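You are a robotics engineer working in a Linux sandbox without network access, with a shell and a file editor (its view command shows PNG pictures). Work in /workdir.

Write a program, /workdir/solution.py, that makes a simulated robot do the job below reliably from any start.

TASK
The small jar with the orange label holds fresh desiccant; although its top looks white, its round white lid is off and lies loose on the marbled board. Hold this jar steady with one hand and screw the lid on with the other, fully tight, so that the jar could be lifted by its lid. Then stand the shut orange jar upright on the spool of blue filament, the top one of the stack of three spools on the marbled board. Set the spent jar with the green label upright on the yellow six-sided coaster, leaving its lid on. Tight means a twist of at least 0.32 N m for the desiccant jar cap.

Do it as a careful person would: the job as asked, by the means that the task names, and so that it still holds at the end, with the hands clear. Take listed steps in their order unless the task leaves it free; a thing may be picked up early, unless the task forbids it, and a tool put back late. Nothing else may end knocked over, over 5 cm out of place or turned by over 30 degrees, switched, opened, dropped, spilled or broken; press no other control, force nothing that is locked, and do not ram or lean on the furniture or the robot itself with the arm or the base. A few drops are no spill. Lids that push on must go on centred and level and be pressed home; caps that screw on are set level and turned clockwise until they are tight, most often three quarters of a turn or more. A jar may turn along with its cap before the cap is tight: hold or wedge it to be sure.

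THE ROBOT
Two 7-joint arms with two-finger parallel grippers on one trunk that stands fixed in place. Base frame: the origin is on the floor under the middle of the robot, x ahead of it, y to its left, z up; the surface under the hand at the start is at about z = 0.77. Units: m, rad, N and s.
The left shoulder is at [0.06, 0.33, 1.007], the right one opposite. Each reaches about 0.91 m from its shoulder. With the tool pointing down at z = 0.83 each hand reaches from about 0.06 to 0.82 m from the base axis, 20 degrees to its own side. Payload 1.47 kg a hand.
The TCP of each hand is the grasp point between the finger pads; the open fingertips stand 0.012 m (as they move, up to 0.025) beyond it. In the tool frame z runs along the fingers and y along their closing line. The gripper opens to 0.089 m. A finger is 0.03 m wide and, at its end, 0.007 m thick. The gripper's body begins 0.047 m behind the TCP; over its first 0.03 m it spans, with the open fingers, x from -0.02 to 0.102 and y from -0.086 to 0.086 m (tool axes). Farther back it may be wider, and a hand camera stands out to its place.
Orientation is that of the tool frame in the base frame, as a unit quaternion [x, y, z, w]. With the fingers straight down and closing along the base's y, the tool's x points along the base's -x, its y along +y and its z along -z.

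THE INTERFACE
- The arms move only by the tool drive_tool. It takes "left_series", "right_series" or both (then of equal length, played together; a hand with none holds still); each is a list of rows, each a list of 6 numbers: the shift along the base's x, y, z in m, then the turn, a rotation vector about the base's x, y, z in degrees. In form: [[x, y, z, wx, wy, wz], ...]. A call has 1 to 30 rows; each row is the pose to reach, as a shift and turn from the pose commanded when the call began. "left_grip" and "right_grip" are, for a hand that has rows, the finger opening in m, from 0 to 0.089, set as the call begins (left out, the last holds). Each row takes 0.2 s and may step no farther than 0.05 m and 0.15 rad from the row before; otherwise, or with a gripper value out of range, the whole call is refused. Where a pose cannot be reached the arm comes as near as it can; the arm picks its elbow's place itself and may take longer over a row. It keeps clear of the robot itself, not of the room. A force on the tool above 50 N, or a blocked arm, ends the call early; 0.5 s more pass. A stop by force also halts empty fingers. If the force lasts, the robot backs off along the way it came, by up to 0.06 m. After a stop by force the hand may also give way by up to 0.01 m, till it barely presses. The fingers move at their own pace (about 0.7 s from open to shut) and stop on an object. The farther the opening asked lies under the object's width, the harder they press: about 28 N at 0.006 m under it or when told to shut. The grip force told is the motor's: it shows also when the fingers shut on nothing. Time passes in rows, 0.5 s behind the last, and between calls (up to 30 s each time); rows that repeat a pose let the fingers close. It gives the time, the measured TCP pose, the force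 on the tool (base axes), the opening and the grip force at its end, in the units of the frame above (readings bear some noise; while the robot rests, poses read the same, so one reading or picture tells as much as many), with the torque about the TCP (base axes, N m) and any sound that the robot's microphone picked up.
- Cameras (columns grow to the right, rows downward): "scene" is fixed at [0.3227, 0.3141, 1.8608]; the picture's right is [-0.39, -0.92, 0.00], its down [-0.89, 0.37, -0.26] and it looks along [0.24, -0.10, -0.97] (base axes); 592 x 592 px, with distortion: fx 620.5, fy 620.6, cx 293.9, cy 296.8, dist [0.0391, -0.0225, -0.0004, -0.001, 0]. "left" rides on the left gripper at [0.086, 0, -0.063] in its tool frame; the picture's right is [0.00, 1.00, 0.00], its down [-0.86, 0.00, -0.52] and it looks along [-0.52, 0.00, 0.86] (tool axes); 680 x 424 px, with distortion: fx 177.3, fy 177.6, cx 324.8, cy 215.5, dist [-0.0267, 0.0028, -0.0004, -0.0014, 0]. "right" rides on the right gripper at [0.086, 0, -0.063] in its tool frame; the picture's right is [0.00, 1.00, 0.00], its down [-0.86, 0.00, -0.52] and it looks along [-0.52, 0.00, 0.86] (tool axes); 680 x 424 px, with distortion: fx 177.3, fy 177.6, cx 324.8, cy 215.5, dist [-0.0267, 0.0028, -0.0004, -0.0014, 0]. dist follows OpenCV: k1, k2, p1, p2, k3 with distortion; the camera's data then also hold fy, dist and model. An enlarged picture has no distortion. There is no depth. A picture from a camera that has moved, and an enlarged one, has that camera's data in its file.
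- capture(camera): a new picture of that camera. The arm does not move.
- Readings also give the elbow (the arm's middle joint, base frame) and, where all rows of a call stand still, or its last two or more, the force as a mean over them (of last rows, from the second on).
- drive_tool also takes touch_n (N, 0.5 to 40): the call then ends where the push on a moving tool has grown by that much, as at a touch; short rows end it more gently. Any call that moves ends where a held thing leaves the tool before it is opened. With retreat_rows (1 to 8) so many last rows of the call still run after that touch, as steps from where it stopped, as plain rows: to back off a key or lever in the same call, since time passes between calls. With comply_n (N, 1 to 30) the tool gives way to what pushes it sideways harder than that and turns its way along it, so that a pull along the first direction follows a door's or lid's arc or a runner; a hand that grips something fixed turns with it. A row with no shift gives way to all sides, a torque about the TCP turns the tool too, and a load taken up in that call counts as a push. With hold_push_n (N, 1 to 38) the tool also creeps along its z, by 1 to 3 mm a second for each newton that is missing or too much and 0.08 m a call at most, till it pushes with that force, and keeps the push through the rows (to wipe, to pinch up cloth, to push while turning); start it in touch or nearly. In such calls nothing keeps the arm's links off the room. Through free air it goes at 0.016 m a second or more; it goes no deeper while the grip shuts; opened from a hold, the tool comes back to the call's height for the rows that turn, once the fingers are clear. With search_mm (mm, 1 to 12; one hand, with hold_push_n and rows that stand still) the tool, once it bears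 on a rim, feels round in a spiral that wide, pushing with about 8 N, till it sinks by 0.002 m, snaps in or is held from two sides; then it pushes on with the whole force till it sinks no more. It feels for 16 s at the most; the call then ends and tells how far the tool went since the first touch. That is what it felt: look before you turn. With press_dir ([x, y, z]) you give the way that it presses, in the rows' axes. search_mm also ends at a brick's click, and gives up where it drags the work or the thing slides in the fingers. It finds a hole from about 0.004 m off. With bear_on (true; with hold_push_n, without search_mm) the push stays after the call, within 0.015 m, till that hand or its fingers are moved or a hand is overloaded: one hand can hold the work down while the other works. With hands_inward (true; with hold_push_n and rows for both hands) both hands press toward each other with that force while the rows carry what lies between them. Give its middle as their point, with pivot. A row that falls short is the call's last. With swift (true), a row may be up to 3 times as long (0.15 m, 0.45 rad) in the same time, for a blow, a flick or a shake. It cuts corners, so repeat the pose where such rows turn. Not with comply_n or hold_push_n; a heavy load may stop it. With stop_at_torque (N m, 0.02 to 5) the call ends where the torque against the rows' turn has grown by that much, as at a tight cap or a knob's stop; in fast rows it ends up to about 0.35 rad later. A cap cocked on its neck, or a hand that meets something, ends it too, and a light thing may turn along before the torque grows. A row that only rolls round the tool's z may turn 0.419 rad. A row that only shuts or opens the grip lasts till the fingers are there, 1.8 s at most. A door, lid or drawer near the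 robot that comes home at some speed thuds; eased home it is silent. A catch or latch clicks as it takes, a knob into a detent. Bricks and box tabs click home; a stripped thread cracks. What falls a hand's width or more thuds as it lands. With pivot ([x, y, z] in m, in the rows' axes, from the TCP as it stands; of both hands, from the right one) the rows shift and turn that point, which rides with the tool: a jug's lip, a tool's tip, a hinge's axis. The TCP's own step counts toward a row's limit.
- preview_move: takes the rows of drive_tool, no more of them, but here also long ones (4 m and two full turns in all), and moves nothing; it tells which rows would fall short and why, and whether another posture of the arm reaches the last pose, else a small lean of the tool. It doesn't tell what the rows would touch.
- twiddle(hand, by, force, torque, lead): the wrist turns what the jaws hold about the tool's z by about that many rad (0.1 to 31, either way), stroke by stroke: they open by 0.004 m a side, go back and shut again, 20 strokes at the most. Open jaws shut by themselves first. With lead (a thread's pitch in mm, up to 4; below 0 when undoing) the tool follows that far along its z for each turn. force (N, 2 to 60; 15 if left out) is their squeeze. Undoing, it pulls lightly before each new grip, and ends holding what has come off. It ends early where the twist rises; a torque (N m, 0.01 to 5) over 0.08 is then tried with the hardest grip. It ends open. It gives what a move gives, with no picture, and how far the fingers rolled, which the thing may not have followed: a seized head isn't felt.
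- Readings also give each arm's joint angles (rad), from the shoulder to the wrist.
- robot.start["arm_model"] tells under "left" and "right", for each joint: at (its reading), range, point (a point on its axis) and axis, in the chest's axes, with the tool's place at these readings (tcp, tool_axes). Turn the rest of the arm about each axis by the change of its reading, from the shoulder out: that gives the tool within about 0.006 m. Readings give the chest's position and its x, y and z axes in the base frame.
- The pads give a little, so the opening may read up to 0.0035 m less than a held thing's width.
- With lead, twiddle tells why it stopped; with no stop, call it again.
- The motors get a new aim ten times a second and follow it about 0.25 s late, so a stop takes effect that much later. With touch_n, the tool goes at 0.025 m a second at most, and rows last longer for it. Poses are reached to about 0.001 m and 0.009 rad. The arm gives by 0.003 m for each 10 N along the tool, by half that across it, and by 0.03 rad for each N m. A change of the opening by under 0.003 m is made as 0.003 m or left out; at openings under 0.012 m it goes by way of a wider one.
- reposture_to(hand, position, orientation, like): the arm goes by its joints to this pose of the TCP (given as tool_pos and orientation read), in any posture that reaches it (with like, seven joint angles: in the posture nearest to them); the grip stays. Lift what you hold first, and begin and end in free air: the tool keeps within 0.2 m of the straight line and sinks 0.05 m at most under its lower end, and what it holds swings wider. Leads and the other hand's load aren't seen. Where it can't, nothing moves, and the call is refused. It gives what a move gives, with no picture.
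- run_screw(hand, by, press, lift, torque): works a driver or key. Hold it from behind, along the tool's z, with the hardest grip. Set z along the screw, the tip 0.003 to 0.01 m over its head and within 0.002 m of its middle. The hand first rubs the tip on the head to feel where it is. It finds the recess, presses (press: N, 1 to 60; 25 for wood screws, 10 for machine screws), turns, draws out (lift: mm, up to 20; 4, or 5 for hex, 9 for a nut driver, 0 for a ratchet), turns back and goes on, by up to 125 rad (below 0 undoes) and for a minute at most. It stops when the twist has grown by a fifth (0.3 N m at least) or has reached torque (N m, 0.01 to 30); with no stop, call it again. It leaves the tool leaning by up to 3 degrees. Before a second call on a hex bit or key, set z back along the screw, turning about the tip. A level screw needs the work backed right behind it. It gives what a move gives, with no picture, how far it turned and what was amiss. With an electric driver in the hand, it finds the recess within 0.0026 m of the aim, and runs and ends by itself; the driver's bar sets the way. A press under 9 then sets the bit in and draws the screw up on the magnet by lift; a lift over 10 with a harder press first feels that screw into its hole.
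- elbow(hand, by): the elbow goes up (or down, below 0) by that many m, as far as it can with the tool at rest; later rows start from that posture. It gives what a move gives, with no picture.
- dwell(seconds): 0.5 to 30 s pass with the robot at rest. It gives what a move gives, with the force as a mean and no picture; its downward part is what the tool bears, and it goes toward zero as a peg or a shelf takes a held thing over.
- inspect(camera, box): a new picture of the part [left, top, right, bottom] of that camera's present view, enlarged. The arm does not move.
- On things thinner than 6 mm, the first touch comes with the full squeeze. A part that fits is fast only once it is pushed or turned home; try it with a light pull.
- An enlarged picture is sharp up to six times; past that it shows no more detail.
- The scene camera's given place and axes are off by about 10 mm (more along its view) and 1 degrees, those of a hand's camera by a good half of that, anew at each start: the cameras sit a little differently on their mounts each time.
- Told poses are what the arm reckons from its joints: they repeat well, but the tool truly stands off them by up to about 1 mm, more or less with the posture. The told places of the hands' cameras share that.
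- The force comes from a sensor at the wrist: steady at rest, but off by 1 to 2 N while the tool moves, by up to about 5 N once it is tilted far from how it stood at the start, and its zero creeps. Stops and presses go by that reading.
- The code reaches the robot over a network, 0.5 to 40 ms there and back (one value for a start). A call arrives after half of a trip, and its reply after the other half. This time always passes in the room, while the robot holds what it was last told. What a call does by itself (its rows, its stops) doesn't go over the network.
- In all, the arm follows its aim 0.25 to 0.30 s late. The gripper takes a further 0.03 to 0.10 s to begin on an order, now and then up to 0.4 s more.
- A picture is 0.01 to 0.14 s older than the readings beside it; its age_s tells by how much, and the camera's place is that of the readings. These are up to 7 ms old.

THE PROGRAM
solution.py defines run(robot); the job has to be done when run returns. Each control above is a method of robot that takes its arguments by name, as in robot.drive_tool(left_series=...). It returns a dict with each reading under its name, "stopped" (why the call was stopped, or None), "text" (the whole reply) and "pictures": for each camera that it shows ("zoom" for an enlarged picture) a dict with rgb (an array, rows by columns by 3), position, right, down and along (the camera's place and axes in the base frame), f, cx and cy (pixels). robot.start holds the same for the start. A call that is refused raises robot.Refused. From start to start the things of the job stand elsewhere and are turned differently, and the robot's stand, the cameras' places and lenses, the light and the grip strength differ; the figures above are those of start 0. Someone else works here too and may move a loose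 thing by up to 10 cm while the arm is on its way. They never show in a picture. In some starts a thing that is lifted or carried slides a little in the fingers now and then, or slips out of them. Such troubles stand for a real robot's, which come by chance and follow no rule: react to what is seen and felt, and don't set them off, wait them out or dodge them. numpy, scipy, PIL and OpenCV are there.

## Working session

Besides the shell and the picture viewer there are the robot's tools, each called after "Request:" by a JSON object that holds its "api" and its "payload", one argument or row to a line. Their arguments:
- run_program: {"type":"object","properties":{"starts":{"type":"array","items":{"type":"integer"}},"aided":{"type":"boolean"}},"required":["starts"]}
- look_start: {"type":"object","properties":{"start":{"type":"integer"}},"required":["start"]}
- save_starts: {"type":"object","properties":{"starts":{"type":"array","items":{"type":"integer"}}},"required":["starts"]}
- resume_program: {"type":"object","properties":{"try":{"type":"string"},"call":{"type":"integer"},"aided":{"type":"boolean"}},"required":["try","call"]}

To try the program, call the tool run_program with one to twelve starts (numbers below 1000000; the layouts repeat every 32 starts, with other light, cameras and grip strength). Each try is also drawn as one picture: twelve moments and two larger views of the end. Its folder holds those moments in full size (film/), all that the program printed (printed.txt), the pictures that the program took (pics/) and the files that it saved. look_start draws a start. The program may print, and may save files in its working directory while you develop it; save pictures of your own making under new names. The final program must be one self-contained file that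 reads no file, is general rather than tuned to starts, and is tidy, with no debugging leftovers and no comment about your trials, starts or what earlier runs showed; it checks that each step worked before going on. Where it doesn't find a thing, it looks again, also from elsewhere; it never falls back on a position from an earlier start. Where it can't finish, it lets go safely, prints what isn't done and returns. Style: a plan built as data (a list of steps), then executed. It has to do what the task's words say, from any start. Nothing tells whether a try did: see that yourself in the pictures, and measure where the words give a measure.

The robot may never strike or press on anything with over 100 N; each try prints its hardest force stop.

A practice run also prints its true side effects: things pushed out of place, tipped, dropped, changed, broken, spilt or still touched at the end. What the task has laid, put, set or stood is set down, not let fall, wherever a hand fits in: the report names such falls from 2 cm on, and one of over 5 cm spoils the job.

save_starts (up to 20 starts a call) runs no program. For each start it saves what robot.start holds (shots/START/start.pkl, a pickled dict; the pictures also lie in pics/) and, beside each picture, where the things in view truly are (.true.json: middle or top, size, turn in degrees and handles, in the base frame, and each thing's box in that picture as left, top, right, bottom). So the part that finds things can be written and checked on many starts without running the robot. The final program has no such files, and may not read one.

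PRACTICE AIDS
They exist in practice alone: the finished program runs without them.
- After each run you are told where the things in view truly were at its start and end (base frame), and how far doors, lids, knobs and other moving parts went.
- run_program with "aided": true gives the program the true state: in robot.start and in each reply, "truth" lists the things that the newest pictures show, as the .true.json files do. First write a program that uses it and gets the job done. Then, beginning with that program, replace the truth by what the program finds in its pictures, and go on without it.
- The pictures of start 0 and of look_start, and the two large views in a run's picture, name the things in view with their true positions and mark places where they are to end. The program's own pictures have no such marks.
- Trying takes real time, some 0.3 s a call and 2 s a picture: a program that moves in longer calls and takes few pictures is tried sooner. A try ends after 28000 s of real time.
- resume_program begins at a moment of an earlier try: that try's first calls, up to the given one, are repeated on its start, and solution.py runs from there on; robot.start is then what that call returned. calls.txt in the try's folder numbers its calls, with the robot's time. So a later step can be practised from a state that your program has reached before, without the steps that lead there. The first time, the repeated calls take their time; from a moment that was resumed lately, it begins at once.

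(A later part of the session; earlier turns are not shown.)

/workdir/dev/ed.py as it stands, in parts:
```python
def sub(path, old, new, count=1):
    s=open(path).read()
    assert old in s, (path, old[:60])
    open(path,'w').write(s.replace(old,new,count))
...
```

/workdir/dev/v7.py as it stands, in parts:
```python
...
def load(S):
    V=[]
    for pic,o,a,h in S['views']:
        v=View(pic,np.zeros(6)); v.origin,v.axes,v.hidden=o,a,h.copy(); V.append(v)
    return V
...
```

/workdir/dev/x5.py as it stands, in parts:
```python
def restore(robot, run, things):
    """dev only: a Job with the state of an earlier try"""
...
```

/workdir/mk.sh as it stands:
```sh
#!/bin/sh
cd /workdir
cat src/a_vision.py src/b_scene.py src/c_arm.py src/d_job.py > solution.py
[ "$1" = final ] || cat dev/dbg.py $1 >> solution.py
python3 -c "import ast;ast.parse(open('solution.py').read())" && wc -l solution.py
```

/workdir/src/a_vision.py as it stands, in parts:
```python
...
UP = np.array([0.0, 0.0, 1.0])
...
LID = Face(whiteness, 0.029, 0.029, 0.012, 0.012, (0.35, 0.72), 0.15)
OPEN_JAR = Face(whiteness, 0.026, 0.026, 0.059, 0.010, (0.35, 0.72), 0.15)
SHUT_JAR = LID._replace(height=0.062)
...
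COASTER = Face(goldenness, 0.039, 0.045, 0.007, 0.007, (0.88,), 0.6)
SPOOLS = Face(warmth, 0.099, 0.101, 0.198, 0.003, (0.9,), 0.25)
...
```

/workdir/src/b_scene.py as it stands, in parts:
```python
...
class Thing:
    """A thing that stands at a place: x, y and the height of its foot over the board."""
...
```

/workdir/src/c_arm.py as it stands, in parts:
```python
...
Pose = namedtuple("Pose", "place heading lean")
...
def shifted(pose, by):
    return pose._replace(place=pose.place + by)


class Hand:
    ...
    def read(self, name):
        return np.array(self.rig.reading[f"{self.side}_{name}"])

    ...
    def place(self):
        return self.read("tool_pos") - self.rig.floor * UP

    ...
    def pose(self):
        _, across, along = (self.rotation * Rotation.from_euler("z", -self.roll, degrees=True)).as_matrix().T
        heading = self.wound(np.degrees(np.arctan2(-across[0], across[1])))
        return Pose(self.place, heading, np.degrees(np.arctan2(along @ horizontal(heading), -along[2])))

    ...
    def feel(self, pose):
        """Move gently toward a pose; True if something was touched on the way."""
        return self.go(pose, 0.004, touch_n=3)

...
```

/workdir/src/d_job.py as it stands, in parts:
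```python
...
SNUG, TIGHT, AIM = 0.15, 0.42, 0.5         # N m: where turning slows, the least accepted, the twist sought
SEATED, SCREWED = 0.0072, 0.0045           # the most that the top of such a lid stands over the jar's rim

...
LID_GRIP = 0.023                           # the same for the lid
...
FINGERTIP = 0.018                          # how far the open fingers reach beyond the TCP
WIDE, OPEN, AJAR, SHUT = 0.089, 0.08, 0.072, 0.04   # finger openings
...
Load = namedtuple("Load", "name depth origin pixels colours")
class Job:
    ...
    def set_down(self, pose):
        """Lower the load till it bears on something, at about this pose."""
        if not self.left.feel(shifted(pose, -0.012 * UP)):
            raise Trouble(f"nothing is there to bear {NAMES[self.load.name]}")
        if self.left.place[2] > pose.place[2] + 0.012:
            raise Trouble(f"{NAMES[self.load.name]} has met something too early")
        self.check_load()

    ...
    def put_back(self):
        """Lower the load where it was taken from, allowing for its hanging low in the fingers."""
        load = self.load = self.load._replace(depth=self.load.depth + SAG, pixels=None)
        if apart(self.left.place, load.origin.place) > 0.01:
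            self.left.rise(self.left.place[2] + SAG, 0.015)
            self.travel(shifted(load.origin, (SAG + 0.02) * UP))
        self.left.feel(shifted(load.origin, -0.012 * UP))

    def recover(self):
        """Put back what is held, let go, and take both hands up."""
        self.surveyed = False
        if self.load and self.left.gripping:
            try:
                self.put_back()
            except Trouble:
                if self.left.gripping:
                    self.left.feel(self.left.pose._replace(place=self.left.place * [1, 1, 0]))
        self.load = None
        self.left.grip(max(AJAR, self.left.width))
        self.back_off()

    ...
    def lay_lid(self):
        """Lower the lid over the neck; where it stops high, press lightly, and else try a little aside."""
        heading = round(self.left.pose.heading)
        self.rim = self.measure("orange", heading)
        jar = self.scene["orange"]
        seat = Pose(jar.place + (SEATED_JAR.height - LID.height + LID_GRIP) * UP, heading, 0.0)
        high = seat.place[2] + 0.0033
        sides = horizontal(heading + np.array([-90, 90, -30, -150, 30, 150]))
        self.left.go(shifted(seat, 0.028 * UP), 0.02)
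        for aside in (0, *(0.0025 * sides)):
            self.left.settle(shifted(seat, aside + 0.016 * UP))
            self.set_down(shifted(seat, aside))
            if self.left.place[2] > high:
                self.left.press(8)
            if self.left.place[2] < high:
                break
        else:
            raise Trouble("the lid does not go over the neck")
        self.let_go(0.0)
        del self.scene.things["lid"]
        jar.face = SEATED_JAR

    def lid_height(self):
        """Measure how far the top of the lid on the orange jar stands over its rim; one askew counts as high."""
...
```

View /tmp/m.png

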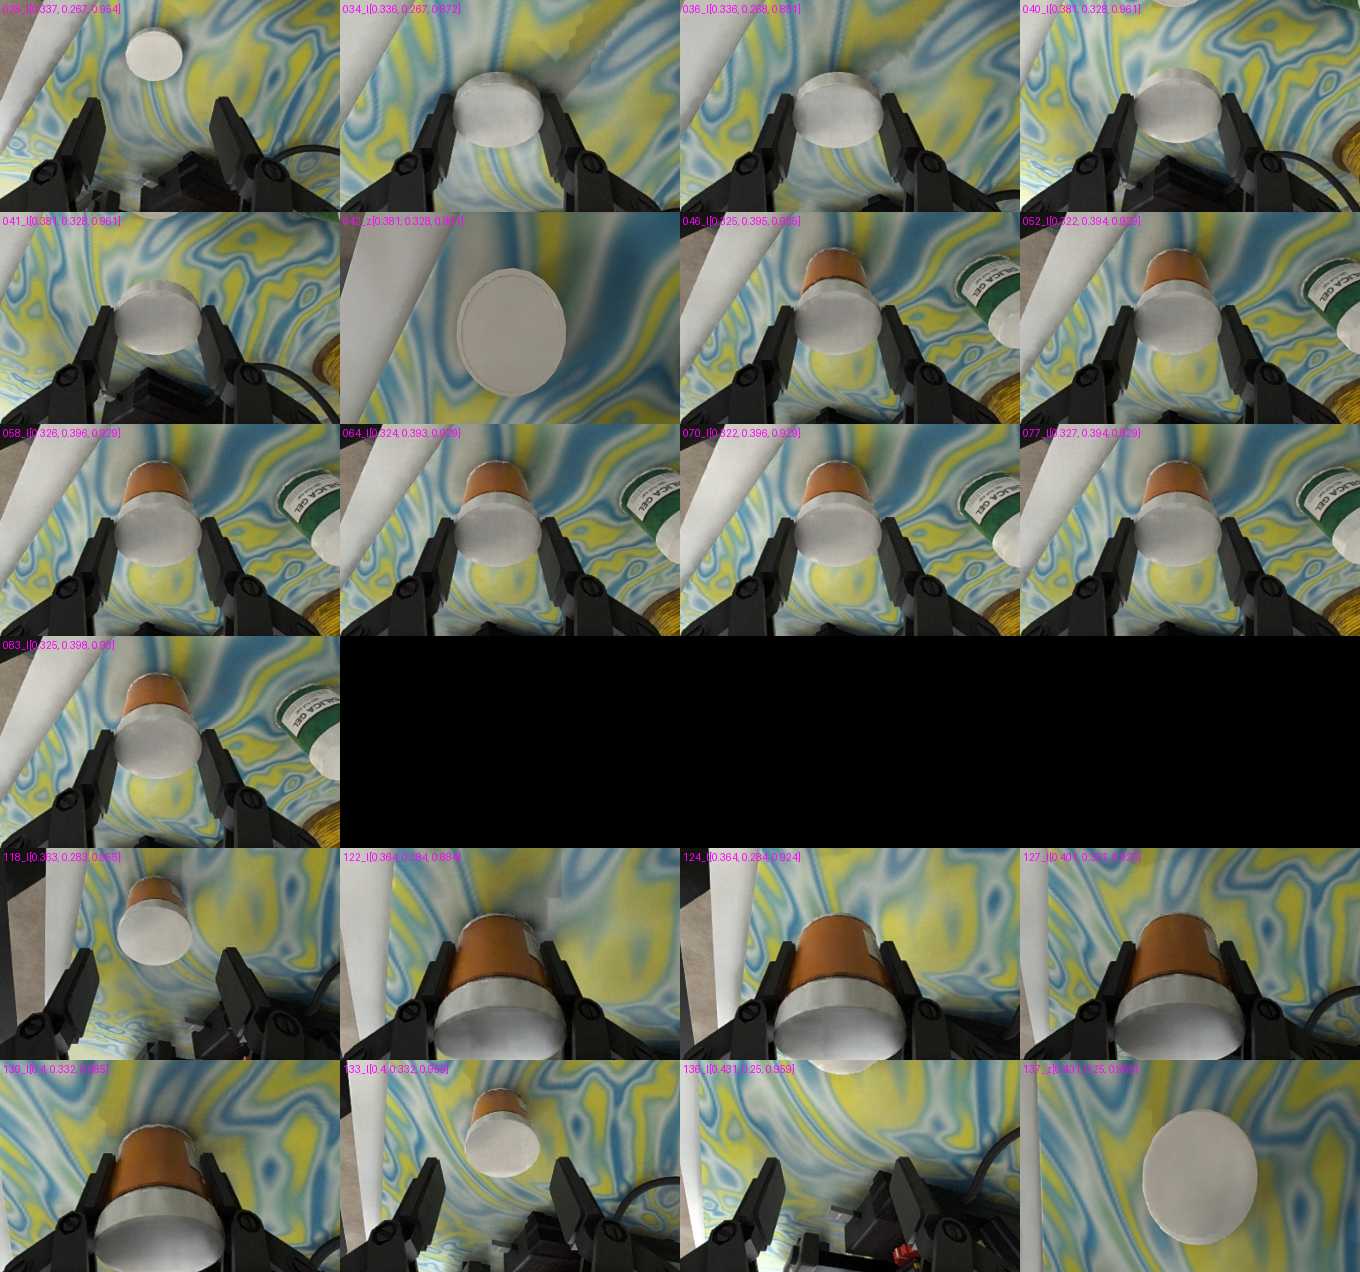

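```bash
cd /workdir && for d in runs/0{1[0-9],2[0-9],3[0-2]}_*; do [ -f $d/printed.txt ] && grep -vE '^(all done|calls |the lid is tight)' $d/printed.txt | grep -E '^(find|stand|set|hold|clear|while|not done)' | sed "s|^|$(basename $d): |"; done | cut -c1-190; sed -n 290,322p src/d_job.py
```

```text
011_start3: set the lid on the orange jar: stopped in row 4 (left hand): the held thing left the tool; the commanded pose is now the measured one
011_start3: hold the orange jar and screw its lid tight: stopped in row 6 (left hand): the torque grew by the amount asked; the commanded pose is now the measured one
011_start3: hold the orange jar and screw its lid tight: the orange jar has been moved
011_start3: hold the orange jar and screw its lid tight: stopped in row 9 (left hand): the torque grew by the amount asked; the commanded pose is now the measured one
011_start3: hold the orange jar and screw its lid tight: the orange jar has been moved
011_start3: set the green jar on the coaster: the coaster is no longer where it was
011_start3: set the green jar on the coaster: the coaster does not stay in one place
011_start3: set the green jar on the coaster: the coaster is no longer where it was
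011_start3: not done: set the lid on the orange jar; hold the orange jar and screw its lid tight; stand the orange jar on the blue spool; clear the hands and check the result
012_start10: stand the orange jar where both hands can work: the orange jar is not in the hand
012_start10: stand the orange jar where both hands can work: the orange jar is not in the hand
012_start10: stand the orange jar where both hands can work: the orange jar is not in the hand
012_start10: set the green jar on the coaster: the green jar is not in the hand
012_start10: set the green jar on the coaster: the green jar is not in the hand
012_start10: set the green jar on the coaster: the green jar is not in the hand
012_start10: not done: stand the orange jar where both hands can work; set the lid on the orange jar; hold the orange jar and screw its lid tight; stand the orange jar on the blue spool; set
012_start11: set the lid on the orange jar: the fingers did not come down on the board beside the lid
012_start11: stand the orange jar where both hands can work: there is no room for the hand
012_start11: stand the orange jar where both hands can work: there is no room for the hand
012_start11: stand the orange jar where both hands can work: there is no room for the hand
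012_start11: set the green jar on the coaster: the green jar is not in the hand
012_start11: set the green jar on the coaster: the green jar is not in the hand
012_start11: set the green jar on the coaster: the green jar is not in the hand
012_start11: not done: stand the orange jar where both hands can work; set the lid on the orange jar; hold the orange jar and screw its lid tight; stand the orange jar on the blue spool; set
012_start12: stand the orange jar on the blue spool: the spool is not to be seen
012_start12: stand the orange jar on the blue spool: the spool is not to be seen
012_start12: not done: stand the orange jar on the blue spool; clear the hands and check the result
012_start13: stand the orange jar where both hands can work: the orange jar is not in the hand
012_start13: stand the orange jar where both hands can work: the orange jar is not in the hand
012_start13: stand the orange jar where both hands can work: the orange jar is not in the hand
012_start13: set the green jar on the coaster: the coaster is not to be seen
012_start13: set the green jar on the coaster: the coaster is not to be seen
012_start13: set the green jar on the coaster: the coaster is not to be seen
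012_start13: not done: stand the orange jar where both hands can work; set the lid on the orange jar; hold the orange jar and screw its lid tight; stand the orange jar on the blue spool; set
012_start14: stand the orange jar where both hands can work: the orange jar is not in the hand
012_start14: stand the orange jar where both hands can work: the orange jar is not in the hand
012_start14: stand the orange jar where both hands can work: the orange jar is not in the hand
012_start14: set the green jar on the coaster: the green jar is not in the hand
012_start14: set the green jar on the coaster: the green jar is not in the hand
012_start14: set the green jar on the coaster: the green jar is not in the hand
012_start14: not done: stand the orange jar where both hands can work; set the lid on the orange jar; hold the orange jar and screw its lid tight; stand the orange jar on the blue spool; set
012_start15: set the lid on the orange jar: the fingers did not come down on the board beside the lid
012_start15: set the lid on the orange jar: the fingers did not come down on the board beside the lid
012_start15: set the lid on the orange jar: the fingers did not come down on the board beside the lid
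012_start15: set the green jar on the coaster: the coaster is not to be seen
012_start15: not done: set the lid on the orange jar; hold the orange jar and screw its lid tight; stand the orange jar on the blue spool; clear the hands and check the result
012_start8: set the lid on the orange jar: the fingers did not come down on the board beside the lid
012_start8: set the lid on the orange jar: the fingers did not come down on the board beside the lid
012_start8: set the lid on the orange jar: the fingers did not come down on the board beside the lid
012_start8: set the green jar on the coaster: the coaster is not to be seen
012_start8: set the green jar on the coaster: the coaster is not to be seen
012_start8: not done: set the lid on the orange jar; hold the orange jar and screw its lid tight; stand the orange jar on the blue spool; set the green jar on the coaster; clear the hands an
012_start9: set the lid on the orange jar: the fingers did not come down on the board beside the lid
012_start9: set the lid on the orange jar: the fingers did not come down on the board beside the lid
012_start9: set the lid on the orange jar: the fingers did not come down on the board beside the lid
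012_start9: set the green jar on the coaster: the coaster is not to be seen
012_start9: not done: set the lid on the orange jar; hold the orange jar and screw its lid tight; stand the orange jar on the blue spool; clear the hands and check the result
015_start16: set the green jar on the coaster: the coaster does not stay in one place
015_start17: hold the orange jar and screw its lid tight: the orange jar has been moved
015_start17: hold the orange jar and screw its lid tight: the orange jar has been moved
015_start17: hold the orange jar and screw its lid tight: the orange jar is no longer where it was
015_start17: not done: set the lid on the orange jar; hold the orange jar and screw its lid tight; stand the orange jar on the blue spool; clear the hands and check the result
015_start19: stand the orange jar on the blue spool: stopped in row 4 (left hand): the held thing left the tool; the commanded pose is now the measured one
015_start19: stand the orange jar on the blue spool: the orange jar is no longer where it was
015_start19: stand the orange jar on the blue spool: the orange jar is not to be seen
015_start19: not done: stand the orange jar on the blue spool; clear the hands and check the result
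015_start27: not done: set the green jar on the coaster; clear the hands and check the result
016_start19: stand the orange jar on the blue spool: the orange jar has slid in the fingers
016_start28: stand the orange jar on the blue spool: the orange jar has slid in the fingers
016_start28: stand the orange jar on the blue spool: the orange jar does not stay in one place
016_start28: stand the orange jar on the blue spool: the orange jar has slid in the fingers
016_start3: stand the orange jar on the blue spool: the orange jar has slid in the fingers
016_start3: stand the orange jar on the blue spool: the orange jar has slid in the fingers
016_start31: set the green jar on the coaster: the green jar has slid in the fingers
016_start32: stand the orange jar on the blue spool: the orange jar has slid in the fingers
016_start34: stand the orange jar on the blue spool: stopped in row 4 (left hand): the held thing left the tool; the commanded pose is now the measured one
016_start34: stand the orange jar on the blue spool: the orange jar has slid in the fingers
016_start35: stand the orange jar on the blue spool: the orange jar has slid in the fingers
016_start35: stand the orange jar on the blue spool: the orange jar has slid in the fingers
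016_start35: stand the orange jar on the blue spool: the orange jar has slid in the fingers
016_start35: stand the orange jar on the blue spool: the orange jar is not to be seen
016_start35: stand the orange jar on the blue spool: the orange jar is not to be seen
016_start35: not done: stand the orange jar on the blue spool; clear the hands and check the result
020_start38: stand the orange jar where both hands can work: the orange jar is not in the hand
020_start38: stand the orange jar on the blue spool: the orange jar has slid in the fingers
020_start46: hold the orange jar and screw its lid tight: the orange jar has been moved
020_start46: set the lid on the orange jar: the orange jar is no longer where it was
020_start46: set the lid on the orange jar: the lid is not to be seen
020_start46: not done: set the lid on the orange jar; hold the orange jar and screw its lid tight; stand the orange jar on the blue spool; clear the hands and check the result
027_start48: stand the orange jar where both hands can work: the fingers have not got the orange jar
027_start56: stand the orange jar where both hands can work: the orange jar is no longer where it was
027_start57: set the lid on the orange jar: the lid does not go over the neck
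027_start59: stand the orange jar on the blue spool: the orange jar has slid in the fingers
032_start61: set the lid on the orange jar: the lid does not go over the neck
032_start63: stand the orange jar on the blue spool: the orange jar has slid in the fingers
032_start63: stand the orange jar on the blue spool: stopped in row 7 (left hand): the held thing left the tool; the commanded pose is now the measured one
032_start67: set the green jar on the coaster: the green jar has slid in the fingers
032_start69: set the green jar on the coaster: the green jar has slid in the fingers
032_start70: stand the orange jar where both hands can work: the orange jar is not in the hand
032_start70: stand the orange jar where both hands can work: the orange jar is not in the hand
032_start71: set the green jar on the coaster: the green jar has slid in the fingers
        return [name for name, thing in self.scene.things.items() if isinstance(thing, (LyingJar, UpturnedJar))]

    def best_grip(self, name):
        """The first grip on a fallen jar that has room, is in reach and has not just missed; and its pose."""
        for needed, (number, grip) in itertools.product((0.008, -0.002), enumerate(self.scene[name].grips())):
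            pose = Pose(grip.place, self.left.wound(grip.heading), float(grip.lean))
            poses = [shifted(pose, rise * UP) for rise in (0.09, 0.045, 0)]
            if (number not in self.missed_grips and self.room_for(poses, WIDE, (name,)) > needed
                    and self.left.reaches(*poses)):
                self.missed_grips.append(number)
                return grip, pose
        raise Trouble(f"there is no room to take up {NAMES[name]}")

    def stand_up(self):
        """Carry a fallen jar to a free place, turning it toward upright as far as the grip allows."""
        name = self.fallen()[0]
        grip, pose = self.best_grip(name)
        place = max(grid(*FREE_ZONE, 0, 0.02).reshape(-1, 3), key=lambda place: min(
            room(np.array([[*place, 0.0]]), self.scene.posts((name,))), self.scene.margin(place) + 0.03))

        def poses(heading):
            return [Pose(place + (grip.last_height + rise) * UP, heading, grip.last_lean) for rise in (0.06, 0)]

        self.travel(shifted(pose, 0.09 * UP), WIDE)
        self.left.creep(pose)
        self.take(name, LYING_JAR.outer, 0.06)
        self.missed_grips.clear()
        above, down = poses(self.best_heading(poses, AJAR, (name,), range(0, -280, -15), pose.heading))
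        self.travel(above)
        self.set_down(down)
        self.let_go(0.0)
        self.surveyed = False
```

```bash
cd /workdir && cat src/b_scene.py
```

```text
# ---------------------------------------------------------------------------------------------
# Where things are, and how much room there is between them.

TABLE_HEIGHT = 0.78                            # first guess of the board's height
ZONE = ((0.20, 0.00), (0.76, 0.74))            # what the left hand reaches from above
FAR_ZONE = ((0.50, 0.10), (1.00, 0.74))        # what it reaches leaning forward
WHOLE_ZONE = ((0.16, -0.30), (0.90, 0.80))
SURE = 0.4                                     # the least score of a face that counts as found
NAMES = {"orange": "the orange jar", "green": "the green jar", "lid": "the lid",
         "coaster": "the coaster", "spool": "the spool"}


class Thing:
    """A thing that stands at a place: x, y and the height of its foot over the board."""

    def __init__(self, face, place):
        self.face, self.place = face, np.array(place, float)

    def top(self, board):
        return self.place + (board + self.face.height) * UP

    def corners(self, board):
        rim = self.top(board) + (self.face.outer + 0.001) * RING
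        return np.array([rim, rim - self.face.height * UP])


# A way to take up a jar that has fallen over: where the TCP grips it, with which heading and
# lean, and the lean and height of the TCP with which it is then set down in a free place.
Grip = namedtuple("Grip", "place heading lean last_lean last_height")


class LyingJar(Thing):
    """A jar that lies on its side, with its foot toward a heading."""

    def __init__(self, place, heading):
        super().__init__(LYING_JAR, place)
        self.heading = heading

    def corners(self, board):
        spokes = RING[:, :1] * horizontal(self.heading + 90) + RING[:, 1:2] * UP
        rim = self.place + (board + LID.outer) * UP + LID.outer * spokes
        return np.array([rim + end * SHUT_JAR.height / 2 * horizontal(self.heading) for end in (-1, 1)])

    def grips(self):
        """First those that stand it up, then those that only move it."""
        place = self.place - 0.004 * horizontal(self.heading) + 0.03 * UP
        return [Grip(place, self.heading, 30, -60, 0.035), Grip(place, self.heading + 180, -60, 30, 0.035),
                *(Grip(place, self.heading + turn, lean, lean, 0.03)
                  for lean in (0, 30, -30) for turn in (0, 180, 90, 270))]


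class UpturnedJar(Thing):
    """A jar that stands on its lid."""

    def grips(self):
        """First those that lay it on its side, then those that only move it."""
        return [Grip(self.place + 0.03 * UP, heading, lean, last_lean, 0.03)
                for lean, last_lean in ((30, -60), (0, 0), (30, 30)) for heading in range(-30, -390, -30)]


class Scene:
    """What the pictures have shown: the board, what is fixed on it, and the things of the job."""

    def __init__(self, views, board):
        self.board, self.things, self.white = board, {}, None
        area = grid(*WHOLE_ZONE, board, 0.004)
        votes = np.zeros((3, *area.shape[:2]))
        for view in views:
            colours, seen = view.sample(area)
            seen &= view.steepness(area) > 0.35
            red, green, blue = np.moveaxis(colours, -1, 0)
            marbled = (green - red > 0.2) | ((green - blue > 0.35) & (red - green < 0.13))
            dark = colours.max(-1) < np.median(colours.max(-1)[seen & marbled]) - 0.8
            votes += seen * np.array([seen, marbled & ~dark, dark])
        marbled, dark = (((vote >= 0.5 * votes[0]) & (votes[0] > 0)).astype(np.uint8) for vote in votes[1:])
        joined = cv2.morphologyEx(marbled, cv2.MORPH_CLOSE, np.ones((11, 11)))
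        _, labels, stats, _ = cv2.connectedComponentsWithStats(joined)
        cells = np.argwhere(labels == 1 + stats[1:, cv2.CC_STAT_AREA].argmax())
        inside = cv2.fillConvexPoly(np.zeros_like(dark), cv2.convexHull(cells[:, ::-1].astype(np.int32)), 1)
        self.area = area
        self.margins = 0.004 * cv2.distanceTransform(inside, cv2.DIST_L2, 5)
        dark[:cells[:, 0].min() + 8] = 0
        fixed = area[::3, ::3][cv2.morphologyEx(dark, cv2.MORPH_OPEN, np.ones((3, 3)))[::3, ::3] > 0]
        self.fixed = np.array([[x, y, 0.008, 0.15] for x, y, _ in fixed]).reshape(-1, 4)

    def margin(self, places):
        """How far places lie inside the board's edge."""
        cells = np.round((places[..., :2] - self.area[0, 0, :2]) / 0.004).astype(int)
        cells = np.clip(cells, 0, np.array(self.margins.shape) - 1)
        return self.margins[cells[..., 0], cells[..., 1]]

    def search(self, views, face, guesses, foot=0.0, number=1):
        """The things that fit a face best at these places, as (score, thing)."""
        lift = (self.board + face.height) * UP
        found = find_faces(views, face, guesses * [1, 1, 0] + lift + foot * UP, number)
        return [(score, Thing(face, top - lift)) for score, top in found]

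    def survey(self, far_views, views):
        """Find all things anew: those on the board in the views, the spool's top in the far views."""
        self.things = {}
        self.keep("spool", self.search(far_views, SPOOLS, grid(*FAR_ZONE, 0, 0.005).reshape(-1, 3)))
        places = grid(*ZONE, 0, 0.004).reshape(-1, 3)
        places = self.beside(places[self.margin(places) > 0.005], ["spool"])
        self.find_standing_jars(views, places)
        if "spool" in self.things:
            on_spool = square(self["spool"].place, 0.075, 0.004)
            on_spool = on_spool[np.linalg.norm(on_spool - self["spool"].place, axis=1) < 0.075]
            self.keep("orange", self.search(far_views, SHUT_JAR, on_spool, SPOOLS.height), 0.7)
        self.hide(views, ["spool", *JARS])
        self.find_lying_jars(views)
        self.hide(views, JARS)
        self.keep("coaster", self.search(views, COASTER, places))
        self.keep("lid", self.search(views, LID, self.beside(places, JARS)))

    def find_standing_jars(self, views, places):
        """Find the white tops that have a label under them; the first one tells what white looks like."""
        found = [(score, jar, label(views, jar.top(self.board)))
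                 for face in (OPEN_JAR, SHUT_JAR, SEATED_JAR, PERCHED_JAR)
                 for score, jar in self.search(views, face, places, number=2)]
        self.keep("orange", [(score, jar) for score, jar, colour in found if colour == "orange"], 0.5)
        self.keep("green", [(score, jar) for score, jar, colour in found
                            if colour == "green" and jar.face in (SHUT_JAR, SEATED_JAR)], 0.5)
        for name in [name for name in JARS if name in self.things]:
            if self.white is None:
                self.white = top_colour(views, self[name].top(self.board))
            middles = square(self[name].place + (self.board + SHUT_JAR.height / 2) * UP, 0.01, 0.002)
            upright, upturned = (jar_scores(views, name, self.white, middles, 0, tilt) for tilt in (0, 180))
            if upturned.max() > max(upright.max() + 0.1, 0.48):
                self.things[name] = UpturnedJar(SHUT_JAR, middles[upturned.argmax()] * [1, 1, 0])

    def find_lying_jars(self, views):
        """Look for the jars that were not seen standing."""
        middles = self.beside(grid(*ZONE, self.board + LID.outer, 0.01).reshape(-1, 3), ["spool", *JARS])
        for name in [name for name in JARS if name not in self.things and self.white is not None]:
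            score, middle, heading = find_lying(views, name, self.white, middles)
            self.keep(name, [(score, LyingJar(middle * [1, 1, 0], heading))], 0.35)

    def hide(self, views, names):
        """Mark what lies behind the named things as not to be seen."""
        for name, view in itertools.product(set(names) & set(self.things), views):
            view.hide(self[name].corners(self.board))

    def beside(self, places, names):
        """Those places at which a jar or lid would not stand in one of the named things."""
        for name in set(names) & set(self.things):
            places = places[np.linalg.norm((places - self[name].place)[:, :2], axis=1) > self[name].face.outer + 0.02]
        return places

    def keep(self, name, found, needed=SURE):
        """Take the best of the finds as that thing, if it is good enough."""
        score, thing = max(found, key=lambda find: find[0], default=(0, None))
        if score >= needed:
            self.things[name] = thing

    def __getitem__(self, name):
        if name not in self.things:
            raise Trouble(f"{NAMES[name]} is not to be seen")
        return self.things[name]

    def posts(self, without=()):
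        """What stands in the way, as upright cylinders: x, y, radius, height."""
        loose = [[*thing.place[:2], thing.face.outer, thing.place[2] + thing.face.height]
                 for name, thing in self.things.items() if name not in without]
        return np.vstack([self.fixed, np.reshape(loose, (-1, 4))])


def room(parts, posts):
    """The least gap between parts (x, y, height of the underside, radius) and posts."""
    beside = np.linalg.norm(parts[:, None, :2] - posts[:, :2], axis=-1) - parts[:, 3:] - posts[:, 2]
    return np.maximum(beside, parts[:, 2:3] - posts[:, 3]).min(initial=1.0)
```

```bash
cd /workdir && cat dev/x5.py; echo ------; cat dev/x7.py; echo ------; cat dev/ed.py; python3 dev/seat.py 020 | cut -c1-120
```

```text
def restore(robot, run, things):
    """dev only: a Job with the state of an earlier try"""
    import re
    spy=_Spy(robot); job=Job(spy)
    line=next(l for l in open(f'/workdir/runs/{run}/log.txt') if l.startswith('things'))
    job.rig.mount=np.array([float(x) for x in line.split('mount [')[1].split(']')[0].split()])
    d=_pk.load(open(f'/workdir/runs/{run}/survey1.pkl','rb')); views=[]
    for p,o,a,h in d['views']:
        v=View({**p,'rgb':cv2.imdecode(p['rgb'],-1)},np.zeros(6)); v.origin,v.axes,v.hidden=o,a,cv2.imdecode(h,-1); views.append(v)
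    job.scene=Scene(views,d['board']); job.rig.floor=d['board']
    job.scene.things=things; job.surveyed=True
    return job
def finish(robot,job,until=lambda s:False):
    tries=dict.fromkeys(PLAN,0)
    while (step:=next_step(job,tries)) and not until(step):
        tries[step]+=1
        try: step.act(job)
        except (Trouble,robot.Refused) as e:
            print('  ',step.words,e,flush=True); job.recover()
def things46():
    return {'spool':Thing(SPOOLS,[0.8661,0.3795,0]),'orange':Thing(OPEN_JAR,[0.4711,0.2695,0]),'green':Thing(SHUT_JAR,[0.5519,0.4184,0]),'coaster':Thing(COASTER,[0.411,0.3485,0])}
------

ERR=(0.0,-0.002)
def run(robot):
    job=restore(robot,'020_start46',things46()); job.rig.floor=0.7865
    job.scene.things['lid']=Thing(LID,[0.4417,0.1985,0])
    job.load=Load('lid',LID_GRIP,Pose(np.array([0.4419,0.1979,0.023]),-70.,0.),None,None)
    m=job.measure; first=[1]
    def measure(name,liked):
        r=m(name,liked)
        if first: first.pop(); job.scene['orange'].place+=ERR[0]*horizontal(20.)+ERR[1]*horizontal(-70.)
        return r
    job.measure=measure
    def show(w):
        e=1000*(job.left.place-[0.4711,0.2695,0]); print(w,'c %.1f h %.1f z %.1f'%(e@horizontal(20.),e@horizontal(-70.),e[2]),job.left.read('wrist_force'))
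    sd=job.set_down; pr=job.left.press
    def set_down(p): sd(p); show('touch')
    def press(f): pr(f); show('  press')
    job.set_down=set_down; job.left.press=press
    try: job.lay_lid()
    except Trouble as e: print(e); job.recover()
    finish(robot,job,lambda s:s is PLAN[5]); print('tight',job.tight)
------
def sub(path, old, new, count=1):
    s=open(path).read()
    assert old in s, (path, old[:60])
    open(path,'w').write(s.replace(old,new,count))
def between(path, a, b, new):
    s=open(path).read(); i=s.index(a); j=s.index(b,i)
    open(path,'w').write(s[:i]+new+s[j:])
V,S,A,J='src/a_vision.py','src/b_scene.py','src/c_arm.py','src/d_job.py'
020_start36  hd  -40 liderr [0.7 0.3] close 0.7 touch 76.2 jar 58.3 lid 64.1 shift [0.3 0.1] end [np.float64(61.4)]
020_start37  hd  -60 liderr [ 0.7 -0.2] close 0.5 touch 76.0 jar 58.8 lid 65.1 shift [ 0.8 -0.1] end [np.float64(62.0)]
020_start38  hd  -70 liderr [ 1.  -0.5] close 0.8 touch 75.6 jar 58.7 lid 64.5 shift [0.8 0.8] end [np.float64(61.8)]
020_start39  hd  -70 liderr [ 0.4 -0.9] close 0.1 touch 74.4 jar 58.5 lid 64.6 shift [-0.3 -1. ] end [np.float64(61.8)]
020_start40  hd  -70 liderr [-0.1 -1.2] close -0.5 touch 76.4 jar 59.3 lid 65.3 shift [-0.1  1. ] end [np.float64(62.5)]
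020_start41  hd  -70 liderr [0.5 0.4] close 0.6 touch 76.6 jar 60.0 lid 66.1 shift [0.9 0.7] end [np.float64(63.5)]
020_start42  hd  -70 liderr [ 0.5 -1. ] close 0.1 touch 76.4 jar 58.7 lid 64.7 shift [0.7 1.2] end [np.float64(61.8)]
020_start43  hd  -70 liderr [ 0.4 -0.9] close 0.1 touch 76.2 jar 58.8 lid 65.1 shift [0.2 0.3] end [np.float64(62.0)]
020_start44  hd  -70 liderr [ 0.4 -0.6] close 0.2 touch 76.7 jar 57.3 lid 63.4 shift [0.  0.8] end [np.float64(60.5)]
020_start45  hd  -70 liderr [0.9 0. ] close 0.8 touch 76.5 jar 58.6 lid 64.7 shift [ 1.2 -0.1] end [np.float64(61.8)]
020_start46  hd  -70 liderr [ 1.7 -1.5] close 1.1 touch 81.3 jar 59.0 lid 67.7 shift [ 4.7 -1. ] end [np.float64(66.9), 
020_start47  hd  -70 liderr [ 0.2 -0.7] close -0.1 touch 76.3 jar 58.8 lid 65.1 shift [ 1.4 -0.1] end [np.float64(61.8)]
```

```bash
cd /workdir && python3 - <<'E'
exec(open('dev/ed.py').read())
sub(J,'''        self.left.feel(shifted(load.origin, -0.012 * UP))

    def recover(self):
        """Put back what is held, let go, and take both hands up."""
        self.surveyed = False
        if self.load and self.left.gripping:
            try:
                self.put_back()
            except Trouble:
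                if self.left.gripping:
                    self.left.feel(self.left.pose._replace(place=self.left.place * [1, 1, 0]))
        self.load = None
''','''        self.left.feel(shifted(load.origin, -0.012 * UP))
        self.load = None

    def recover(self):
        """Put back what is held, or else lower what still hangs in the fingers; then take both hands up."""
        self.surveyed = False
        with contextlib.suppress(Trouble):
            if self.load and self.left.gripping:
                self.put_back()
        with contextlib.suppress(Trouble):
            if self.load and self.left.width > SHUT + 0.004:
                self.left.feel(self.left.pose._replace(place=self.left.place * [1, 1, 0] + FINGERTIP * UP))
        self.load = None
''')
sub(J,'''            self.set_down(shifted(seat, aside))
            if self.left.place[2] > high:
''','''            self.set_down(shifted(seat, aside))
            high = max(high, self.left.place[2] - RIM_DROP)
            if self.left.place[2] > high:
''')
sub(J,'''SEATED, SCREWED = ''','''RIM_DROP = 0.004                           # the least that the lid sinks as it slips off the rim over the neck
SEATED, SCREWED = ''')
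E
sed -n 1,30p src/a_vision.py; grep -n "SEATED, SCREWED" -B6 -A2 src/d_job.py
```

```text
"""Shut the fresh desiccant jar, stand it on the blue spool and put the spent jar on its coaster.

The left hand looks, carries and turns; the right hand holds the jar.  All places come from the
left hand's camera, which is first calibrated on the pattern of the board.  PLAN, at the end of
this file, lists the steps, each with the check that tells whether it is done.
"""
import itertools
from collections import namedtuple

import cv2
import numpy as np
from scipy.optimize import least_squares
from scipy.spatial.transform import Rotation

UP = np.array([0.0, 0.0, 1.0])


class Trouble(Exception):
    """Something did not go as it should have."""


class Askew(Trouble):
    """A top is there, but does not show as a level disc."""


def horizontal(degrees):
    """The level unit vector(s) with this heading."""
    angle = np.radians(degrees)
    return np.stack([np.cos(angle), np.sin(angle), np.zeros_like(angle)], axis=-1)

23-HOLD_HEADINGS = (90, 82, 98)
24-HOLD_LEAN, SCREW_LEAN, REACH_LEAN = 70, 25, 35
25-STROKE = 70                                # degrees that the lid is turned in one grip
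26-PITCH = 0.003                              # how far the lid sinks in one turn
27-SNUG, TIGHT, AIM = 0.15, 0.42, 0.5         # N m: where turning slows, the least accepted, the twist sought
28-RIM_DROP = 0.004                           # the least that the lid sinks as it slips off the rim over the neck
29:SEATED, SCREWED = 0.0072, 0.0045           # the most that the top of such a lid stands over the jar's rim
30-
31-HOVER = 0.105                              # height of the TCP at which the fingers clear the jars
```

```bash
cd /workdir && python3 - <<'E'
exec(open('dev/ed.py').read())
sub(V,'import itertools\n','import contextlib\nimport itertools\n')
l='RIM_DROP = 0.004                           # the least that the lid sinks as it slips off the rim over the neck\n'
sub(J,l,'')
sub(J,"stands over the jar's rim\n","stands over the jar's rim\n"+l)
E
./mk.sh
```

```text
1370 solution.py
```

Request:
{"api": "run_program", "payload": {
  "starts": [61,70]
}}

```text
start 61: the program ran to its end; ended at 209 s after 166 calls; force stops 0; side effects: none; picture: runs/035_start61/film.png
truly, at the start (base frame, m): desiccant jar middle [0.378, 0.327, 0.815], turned 113.0 degrees; filament spool middle [0.815, 0.382, 0.951], turned -10.0 degrees; desiccant jar middle [0.5, 0.42, 0.815], turned -90.0 degrees; hexagon coaster middle [0.48, 0.553, 0.789], turned -151.0 degrees; desiccant jar cap middle [0.5, 0.42, 0.842], turned -90.0 degrees; first filament printer head middle [0.646, 0.07, 0.945], slid to 0.0 (shut 0.0, open 0.235); first filament printer home button middle [0.494, -0.105, 0.821], slid to -0.0 (shut 0.0, open 0.003); memory stick middle [0.523, 0.03, 0.812], turned 90.0 degrees; first filament printer heat button middle [0.494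, -0.131, 0.821], slid to -0.0 (shut 0.0, open 0.003); first filament printer feed tube middle [0.697, -0.025, 0.977]; desiccant jar cap middle [0.39, 0.2, 0.792], turned -90.0 degrees; first filament printer feed button middle [0.494, -0.156, 0.821], slid to -0.0 (shut 0.0, open 0.003); first filament printer gantry middle [0.707, 0.029, 0.962], slid to -0.0004 (shut -0.012, open 0.2); first filament printer first levelling wheel middle [0.62, 0.035, 0.853], turned to 0.0 degrees (shut -90.0, open 90.0); first filament printer extruder lever middle [0.731, 0.065, 1.011], turned to 0.0 degrees (shut 0.0, open 40.0)
truly, at the end (base frame, m): desiccant jar middle [0.791, 0.386, 1.013], turned 171.0 degrees; filament spool middle [0.815, 0.382, 0.951], turned -10.0 degrees; desiccant jar middle [0.481, 0.553, 0.822], turned -92.0 degrees; hexagon coaster middle [0.48, 0.553, 0.789], turned -151.0 degrees; first filament printer home button middle [0.494, -0.105, 0.821], slid to -0.0 (shut 0.0, open 0.003); first filament printer heat button middle [0.494, -0.131, 0.821], slid to -0.0 (shut 0.0, open 0.003); first filament printer feed button middle [0.494, -0.156, 0.821], slid to -0.0 (shut 0.0, open 0.003); memory stick middle [0.523, 0.03, 0.812], turned 90.0 degrees; first filament printer print button middle [0.494, -0.182, 0.821], slid to -0.0 (shut 0.0, open 0.003); first filament printer stop button middle [0.494, -0.207, 0.821], slid to -0.0 (shut 0.0, open 0.003); first filament printer file button middle [0.52, -0.21, 0.836], slid to -0.0 (shut 0.0, open 0.003); first filament printer first levelling wheel middle [0.62, 0.035, 0.853], turned to 0.0 degrees (shut -90.0, open 90.0); first filament printer head middle [0.646, 0.07, 0.945], slid to 0.0 (shut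 0.0, open 0.235); desiccant jar cap middle [0.481, 0.553, 0.849], turned -92.0 degrees; first filament printer second levelling wheel middle [0.62, -0.141, 0.853], turned to 0.0 degrees (shut -90.0, open 90.0); first filament printer power switch middle [0.605, -0.198, 0.838], turned to -9.0 degrees (shut -9.0, open 9.0)
truly, parts that move: first filament printer head slides from 0 (shut) to 235 (open) mm: 0 at the start, 0 to 0 on the way, 0 at the end; first filament printer home button slides from 0 (shut) to 3 (open) mm: -0 at the start, -0 to -0 on the way, -0 at the end; first filament printer heat button slides from 0 (shut) to 3 (open) mm: -0 at the start, -0 to -0 on the way, -0 at the end; first filament printer feed button slides from 0 (shut) to 3 (open) mm: -0 at the start, -0 to -0 on the way, -0 at the end; first filament printer gantry slides from -12 (shut) to 200 (open) mm: -0.4 at the start, -0.4 to -0.4 on the way, -0.4 at the end; first filament printer first levelling wheel turns from -90 (shut) to 90 (open) degrees: 0 at the start, 0 to 0 on the way, 0 at the end; first filament printer extruder lever turns from 0 (shut) to 40 (open) degrees: 0 at the start, 0 to 0 on the way, 0 at the end; first filament printer print button slides from 0 (shut) to 3 (open) mm: -0 at the start, -0 to -0 on the way, -0 at the end
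the lid is tight after 267 degrees, at 0.53 N m
all done
calls 166 real 992

start 70: the program ran to its end; ended at 281 s after 223 calls; force stops 0; side effects: none; picture: runs/035_start70/film.png
truly, at the start (base frame, m): desiccant jar middle [0.407, 0.388, 0.815], turned 23.0 degrees; filament spool middle [0.815, 0.382, 0.951], turned -10.0 degrees; desiccant jar middle [0.5, 0.42, 0.815], turned -90.0 degrees; hexagon coaster middle [0.486, 0.549, 0.789], turned -151.0 degrees; first filament printer head middle [0.646, 0.07, 0.945], slid to 0.0 (shut 0.0, open 0.235); desiccant jar cap middle [0.5, 0.42, 0.842], turned -90.0 degrees; memory stick middle [0.523, 0.03, 0.812], turned 90.0 degrees; first filament printer home button middle [0.494, -0.105, 0.821], slid to -0.0 (shut 0.0, open 0.003); first filament printer feed tube middle [0.697, -0.025, 0.977]
truly, at the end (base frame, m): desiccant jar middle [0.789, 0.389, 1.013], turned 107.0 degrees; filament spool middle [0.815, 0.382, 0.951], turned -10.0 degrees; desiccant jar middle [0.485, 0.55, 0.822], turned -90.0 degrees; hexagon coaster middle [0.486, 0.549, 0.789], turned -151.0 degrees; first filament printer heat button middle [0.494, -0.131, 0.821], slid to -0.0 (shut 0.0, open 0.003); first filament printer feed button middle [0.494, -0.156, 0.821], slid to -0.0 (shut 0.0, open 0.003); memory stick middle [0.523, 0.03, 0.812], turned 90.0 degrees; first filament printer print button middle [0.494, -0.182, 0.821], slid to -0.0 (shut 0.0, open 0.003); first filament printer stop button middle [0.494, -0.207, 0.821], slid to -0.0 (shut 0.0, open 0.003); first filament printer file button middle [0.52, -0.21, 0.836], slid to -0.0 (shut 0.0, open 0.003); first filament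 printer first levelling wheel middle [0.62, 0.035, 0.853], turned to 0.0 degrees (shut -90.0, open 90.0); desiccant jar cap middle [0.485, 0.55, 0.849], turned -90.0 degrees; first filament printer head middle [0.646, 0.07, 0.945], slid to 0.0 (shut 0.0, open 0.235); first filament printer second levelling wheel middle [0.62, -0.141, 0.853], turned to 0.0 degrees (shut -90.0, open 90.0); first filament printer feed tube middle [0.697, -0.025, 0.977]; first filament printer middle [0.68, -0.012, 1.098], turned -90.0 degrees
truly, parts that move: first filament printer head slides from 0 (shut) to 235 (open) mm: 0 at the start, 0 to 0 on the way, 0 at the end; first filament printer home button slides from 0 (shut) to 3 (open) mm: -0 at the start, -0 to -0 on the way, -0 at the end; first filament printer heat button slides from 0 (shut) to 3 (open) mm: -0 at the start, -0 to -0 on the way, -0 at the end; first filament printer feed button slides from 0 (shut) to 3 (open) mm: -0 at the start, -0 to -0 on the way, -0 at the end; first filament printer print button slides from 0 (shut) to 3 (open) mm: -0 at the start, -0 to -0 on the way, -0 at the end; first filament printer stop button slides from 0 (shut) to 3 (open) mm: -0 at the start, -0 to -0 on the way, -0 at the end; first filament printer file button slides from 0 (shut) to 3 (open) mm: -0 at the start, -0 to -0 on the way, -0 at the end; first filament printer first levelling wheel turns from -90 (shut) to 90 (open) degrees: 0 at the start, 0 to 0 on the way, 0 at the end
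the lid is tight after 269 degrees, at 0.57 N m
stand the orange jar on the blue spool: the orange jar has slid in the fingers
all done
calls 223 real 1372
```

```bash
cd /workdir; awk '/> take lid/,/> screw_lid/' runs/035_start61/log.txt | cut -c1-150 | head -40; echo ======; grep -nE "changed|^!|recover|put_back" runs/035_start70/log.txt | cut -c1-120 | head -30
```

```text
> take lid 0.023 0.02
  #28 t48.1 l [0.3909, 0.2019, 0.8091] w 0.0581 F [-0.2, 0.0, -0.2] Tz 0.0 -0.09 {'left_grip': 0.04}   q [-0.1, -0.1, 0.5, 2.6, 0.1, 0.6, 2.6]
  #29 cap 
  #30 t49.5 l [0.3909, 0.2015, 0.829] w 0.0581 F [-0.1, 0.0, -0.2] Tz -0.01 -0.09 {}   q [-0.1, -0.2, 0.5, 2.6, 0.1, 0.6, 2.5]
  #31 cap 
  changed 0.000 of 4808
> measure orange -50
> best_heading 0.072 -50
< best_heading -50.0
  #33 t51.3 l [0.4345, 0.2623, 0.8952] w 0.0581 F [-0.3, 0.1, -0.2] Tz 0.0 -0.12 {}   q [-0.2, -0.2, 0.4, 2.5, 0.1, 0.9, 2.4]
  #34 cap 
  changed 0.000 of 4808
  #35 cap 
  disc [0.3792 0.3282 0.8443] 0.99
< measure 0.0584398894533984
  place [ 0.3792  0.3282 -0.    ]
  #37 t53.2 l [0.3787, 0.328, 0.8903] w 0.0581 F [-0.1, 0.0, -0.1] Tz 0.0 -0.06 {}   q [-0.2, -0.4, 0.3, 2.7, 0.1, 0.9, 2.2]
  #38 t54.1 l [0.379, 0.3282, 0.8775] w 0.0581 F [-0.1, 0.0, 0.0] Tz 0.0 -0.08 {}   q [-0.2, -0.4, 0.3, 2.7, 0.1, 0.8, 2.2]
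  #39 t55.5 l [0.3793, 0.3281, 0.8677] w 0.0581 F [-0.2, 0.1, -0.1] Tz 0.0 -0.09 {'touch_n': 3} stopped in row 5 (left hand): the force on the tool ch
  #40 cap 
  changed 0.000 of 4808
  #41 t58.1 l [0.3806, 0.328, 0.8623] w 0.0581 F [-1.1, -0.9, 8.1] Tz 0.01 -0.06 {'hold_push_n': 8}   q [-0.3, -0.4, 0.3, 2.7, 0.1, 0.8, 2.2]
> let_go 0.0
  #42 t59.5 l [0.3804, 0.328, 0.8623] w 0.072 F [-0.2, 0.0, 0.0] Tz 0.0 -0.08 {'left_grip': 0.072}   q [-0.3, -0.4, 0.3, 2.7, 0.1, 0.8, 2.2]
  #43 t60.6 l [0.3798, 0.3278, 0.8873] w 0.072 F [-0.2, 0.0, -0.3] Tz 0.0 -0.1 {}   q [-0.2, -0.4, 0.3, 2.7, 0.1, 0.9, 2.2]
> lid_height
> measure orange -49.901641745548034
> best_heading 0.072 -49.901641745548034
< best_heading -49.901641745548034
  #45 t62.0 l [0.4343, 0.2619, 0.8954] w 0.072 F [-0.2, 0.1, -0.1] Tz 0.01 -0.1 {'left_grip': 0.072}   q [-0.2, -0.2, 0.4, 2.5, 0.1, 0.9, 2.4]
  #46 cap 
  disc [0.382  0.3288 0.8503] 1.0
< measure 0.06450502733644925
  place [ 0.382   0.3288 -0.    ]
< lid_height 0.006065137883050853
> screw_lid
======
55:  changed 0.000 of 10744
60:  changed 0.000 of 10744
61:  #33 t56.4 l [0.4105, 0.33, 0.8211] w 0.055 F [0.0, 0.4, 0.4] Tz -0.02 -0.02 {'touch_n': 3} stopped in row 12 (left 
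63:  changed 0.000 of 10744
92:  #47 t68.5 l [0.3904, 0.2008, 0.804] w 0.0723 F [-1.1, 0.3, 2.0] Tz 0.02 -0.09 {'touch_n': 3} stopped in row 17 (lef
99:  changed 0.000 of 5115
105:  changed 0.000 of 5115
112:  #60 t77.9 l [0.4107, 0.3311, 0.8718] w 0.0573 F [-0.3, 0.1, -0.2] Tz 0.0 -0.02 {'touch_n': 3} stopped in row 4 (le
114:  changed 0.047 of 5115
139:  #73 t93.8 r [0.4122, 0.2524, 0.8088] w 0.08 F [-0.9, -2.7, 1.6] Tz -0.01 -0.1 {'touch_n': 3} stopped in row 16 (ri
250:  changed 0.372 of 13810
251:! take the orange jar has slid in the fingers
252:! stand_on_spool the orange jar has slid in the fingers
253:> recover
254:> put_back
255:  #136 t175.1 l [0.4115, 0.3318, 0.8416] w 0.0573 F [-0.6, 0.4, 0.7] Tz 0.02 -0.03 {'touch_n': 3} stopped in row 7 (
310:  changed 0.001 of 13816
313:  changed 0.001 of 13816
316:  changed 0.002 of 13816
319:  changed 0.001 of 13816
322:  changed 0.002 of 13816
328:  #175 t227.0 l [0.7893, 0.3885, 1.0192] w 0.0573 F [-0.9, -0.2, 0.2] Tz 0.01 -0.01 {'touch_n': 3} stopped in row 13
330:  changed 0.003 of 13816
365:  changed 0.000 of 12759
370:  changed 0.022 of 12759
378:  changed 0.004 of 12759
384:  #201 t249.7 l [0.4852, 0.5496, 0.8284] w 0.0579 F [-0.7, 0.0, 0.6] Tz -0.01 -0.07 {'touch_n': 3} stopped in row 10
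386:  changed 0.024 of 12759
```

```bash
cd /workdir && grep -m1 '^things' runs/035_start61/log.txt; grep -m1 '^things' runs/035_start70/log.txt; cat > dev/x8.py <<'E'

def run(robot):
    T={'spool':Thing(SPOOLS,[0.815,0.382,0]),'orange':Thing(OPEN_JAR,[0.379,0.328,0]),'green':Thing(SHUT_JAR,[0.5,0.42,0]),'coaster':Thing(COASTER,[0.48,0.553,0]),'lid':Thing(LID,[0.39,0.2,0])}
    job=restore(robot,'035_start61',T); job.rig.floor=0.7861
    job.load=Load('lid',LID_GRIP,Pose(np.array([0.39,0.2,0.023]),job.left.pose.heading,0.),None,None)
    def show(w): print(w,(1000*job.left.place).round(1),job.left.read('wrist_force'))
    sd=job.set_down; pr=job.left.press
    def set_down(p): sd(p); show('touch')
    def press(f): pr(f); show('  press')
    job.set_down=set_down; job.left.press=press
    try: job.lay_lid(); print('lid height',job.lid_height())
    except Trouble as e: print(e); job.recover()
E
./mk.sh "dev/x5.py dev/x8.py"
```

```text
things {'spool': ([0.8166, 0.3825, -0.0], 0.198), 'orange': ([0.3789, 0.3279, -0.0], 0.059), 'green': ([0.5004, 0.4208, 0.0], 0.062), 'coaster': ([0.4802, 0.5531, -0.0], 0.007), 'lid': ([0.3904, 0.2009, -0.0], 0.012)} mount [-0.0016 -0.0001 -0.0037 -0.0021  0.0049  0.0009] board 0.7858125054990707
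things {'spool': ([0.8151, 0.3822, 0.0], 0.198), 'orange': ([0.4071, 0.3888, 0.0], 0.059), 'green': ([0.4992, 0.421, 0.0], 0.062), 'coaster': ([0.4853, 0.5496, 0.0], 0.007), 'lid': ([0.3896, 0.2013, -0.0], 0.012)} mount [-0.0003 -0.0025 -0.0006 -0.003   0.0066 -0.0118] board 0.7859063182338892
1404 solution.py
```

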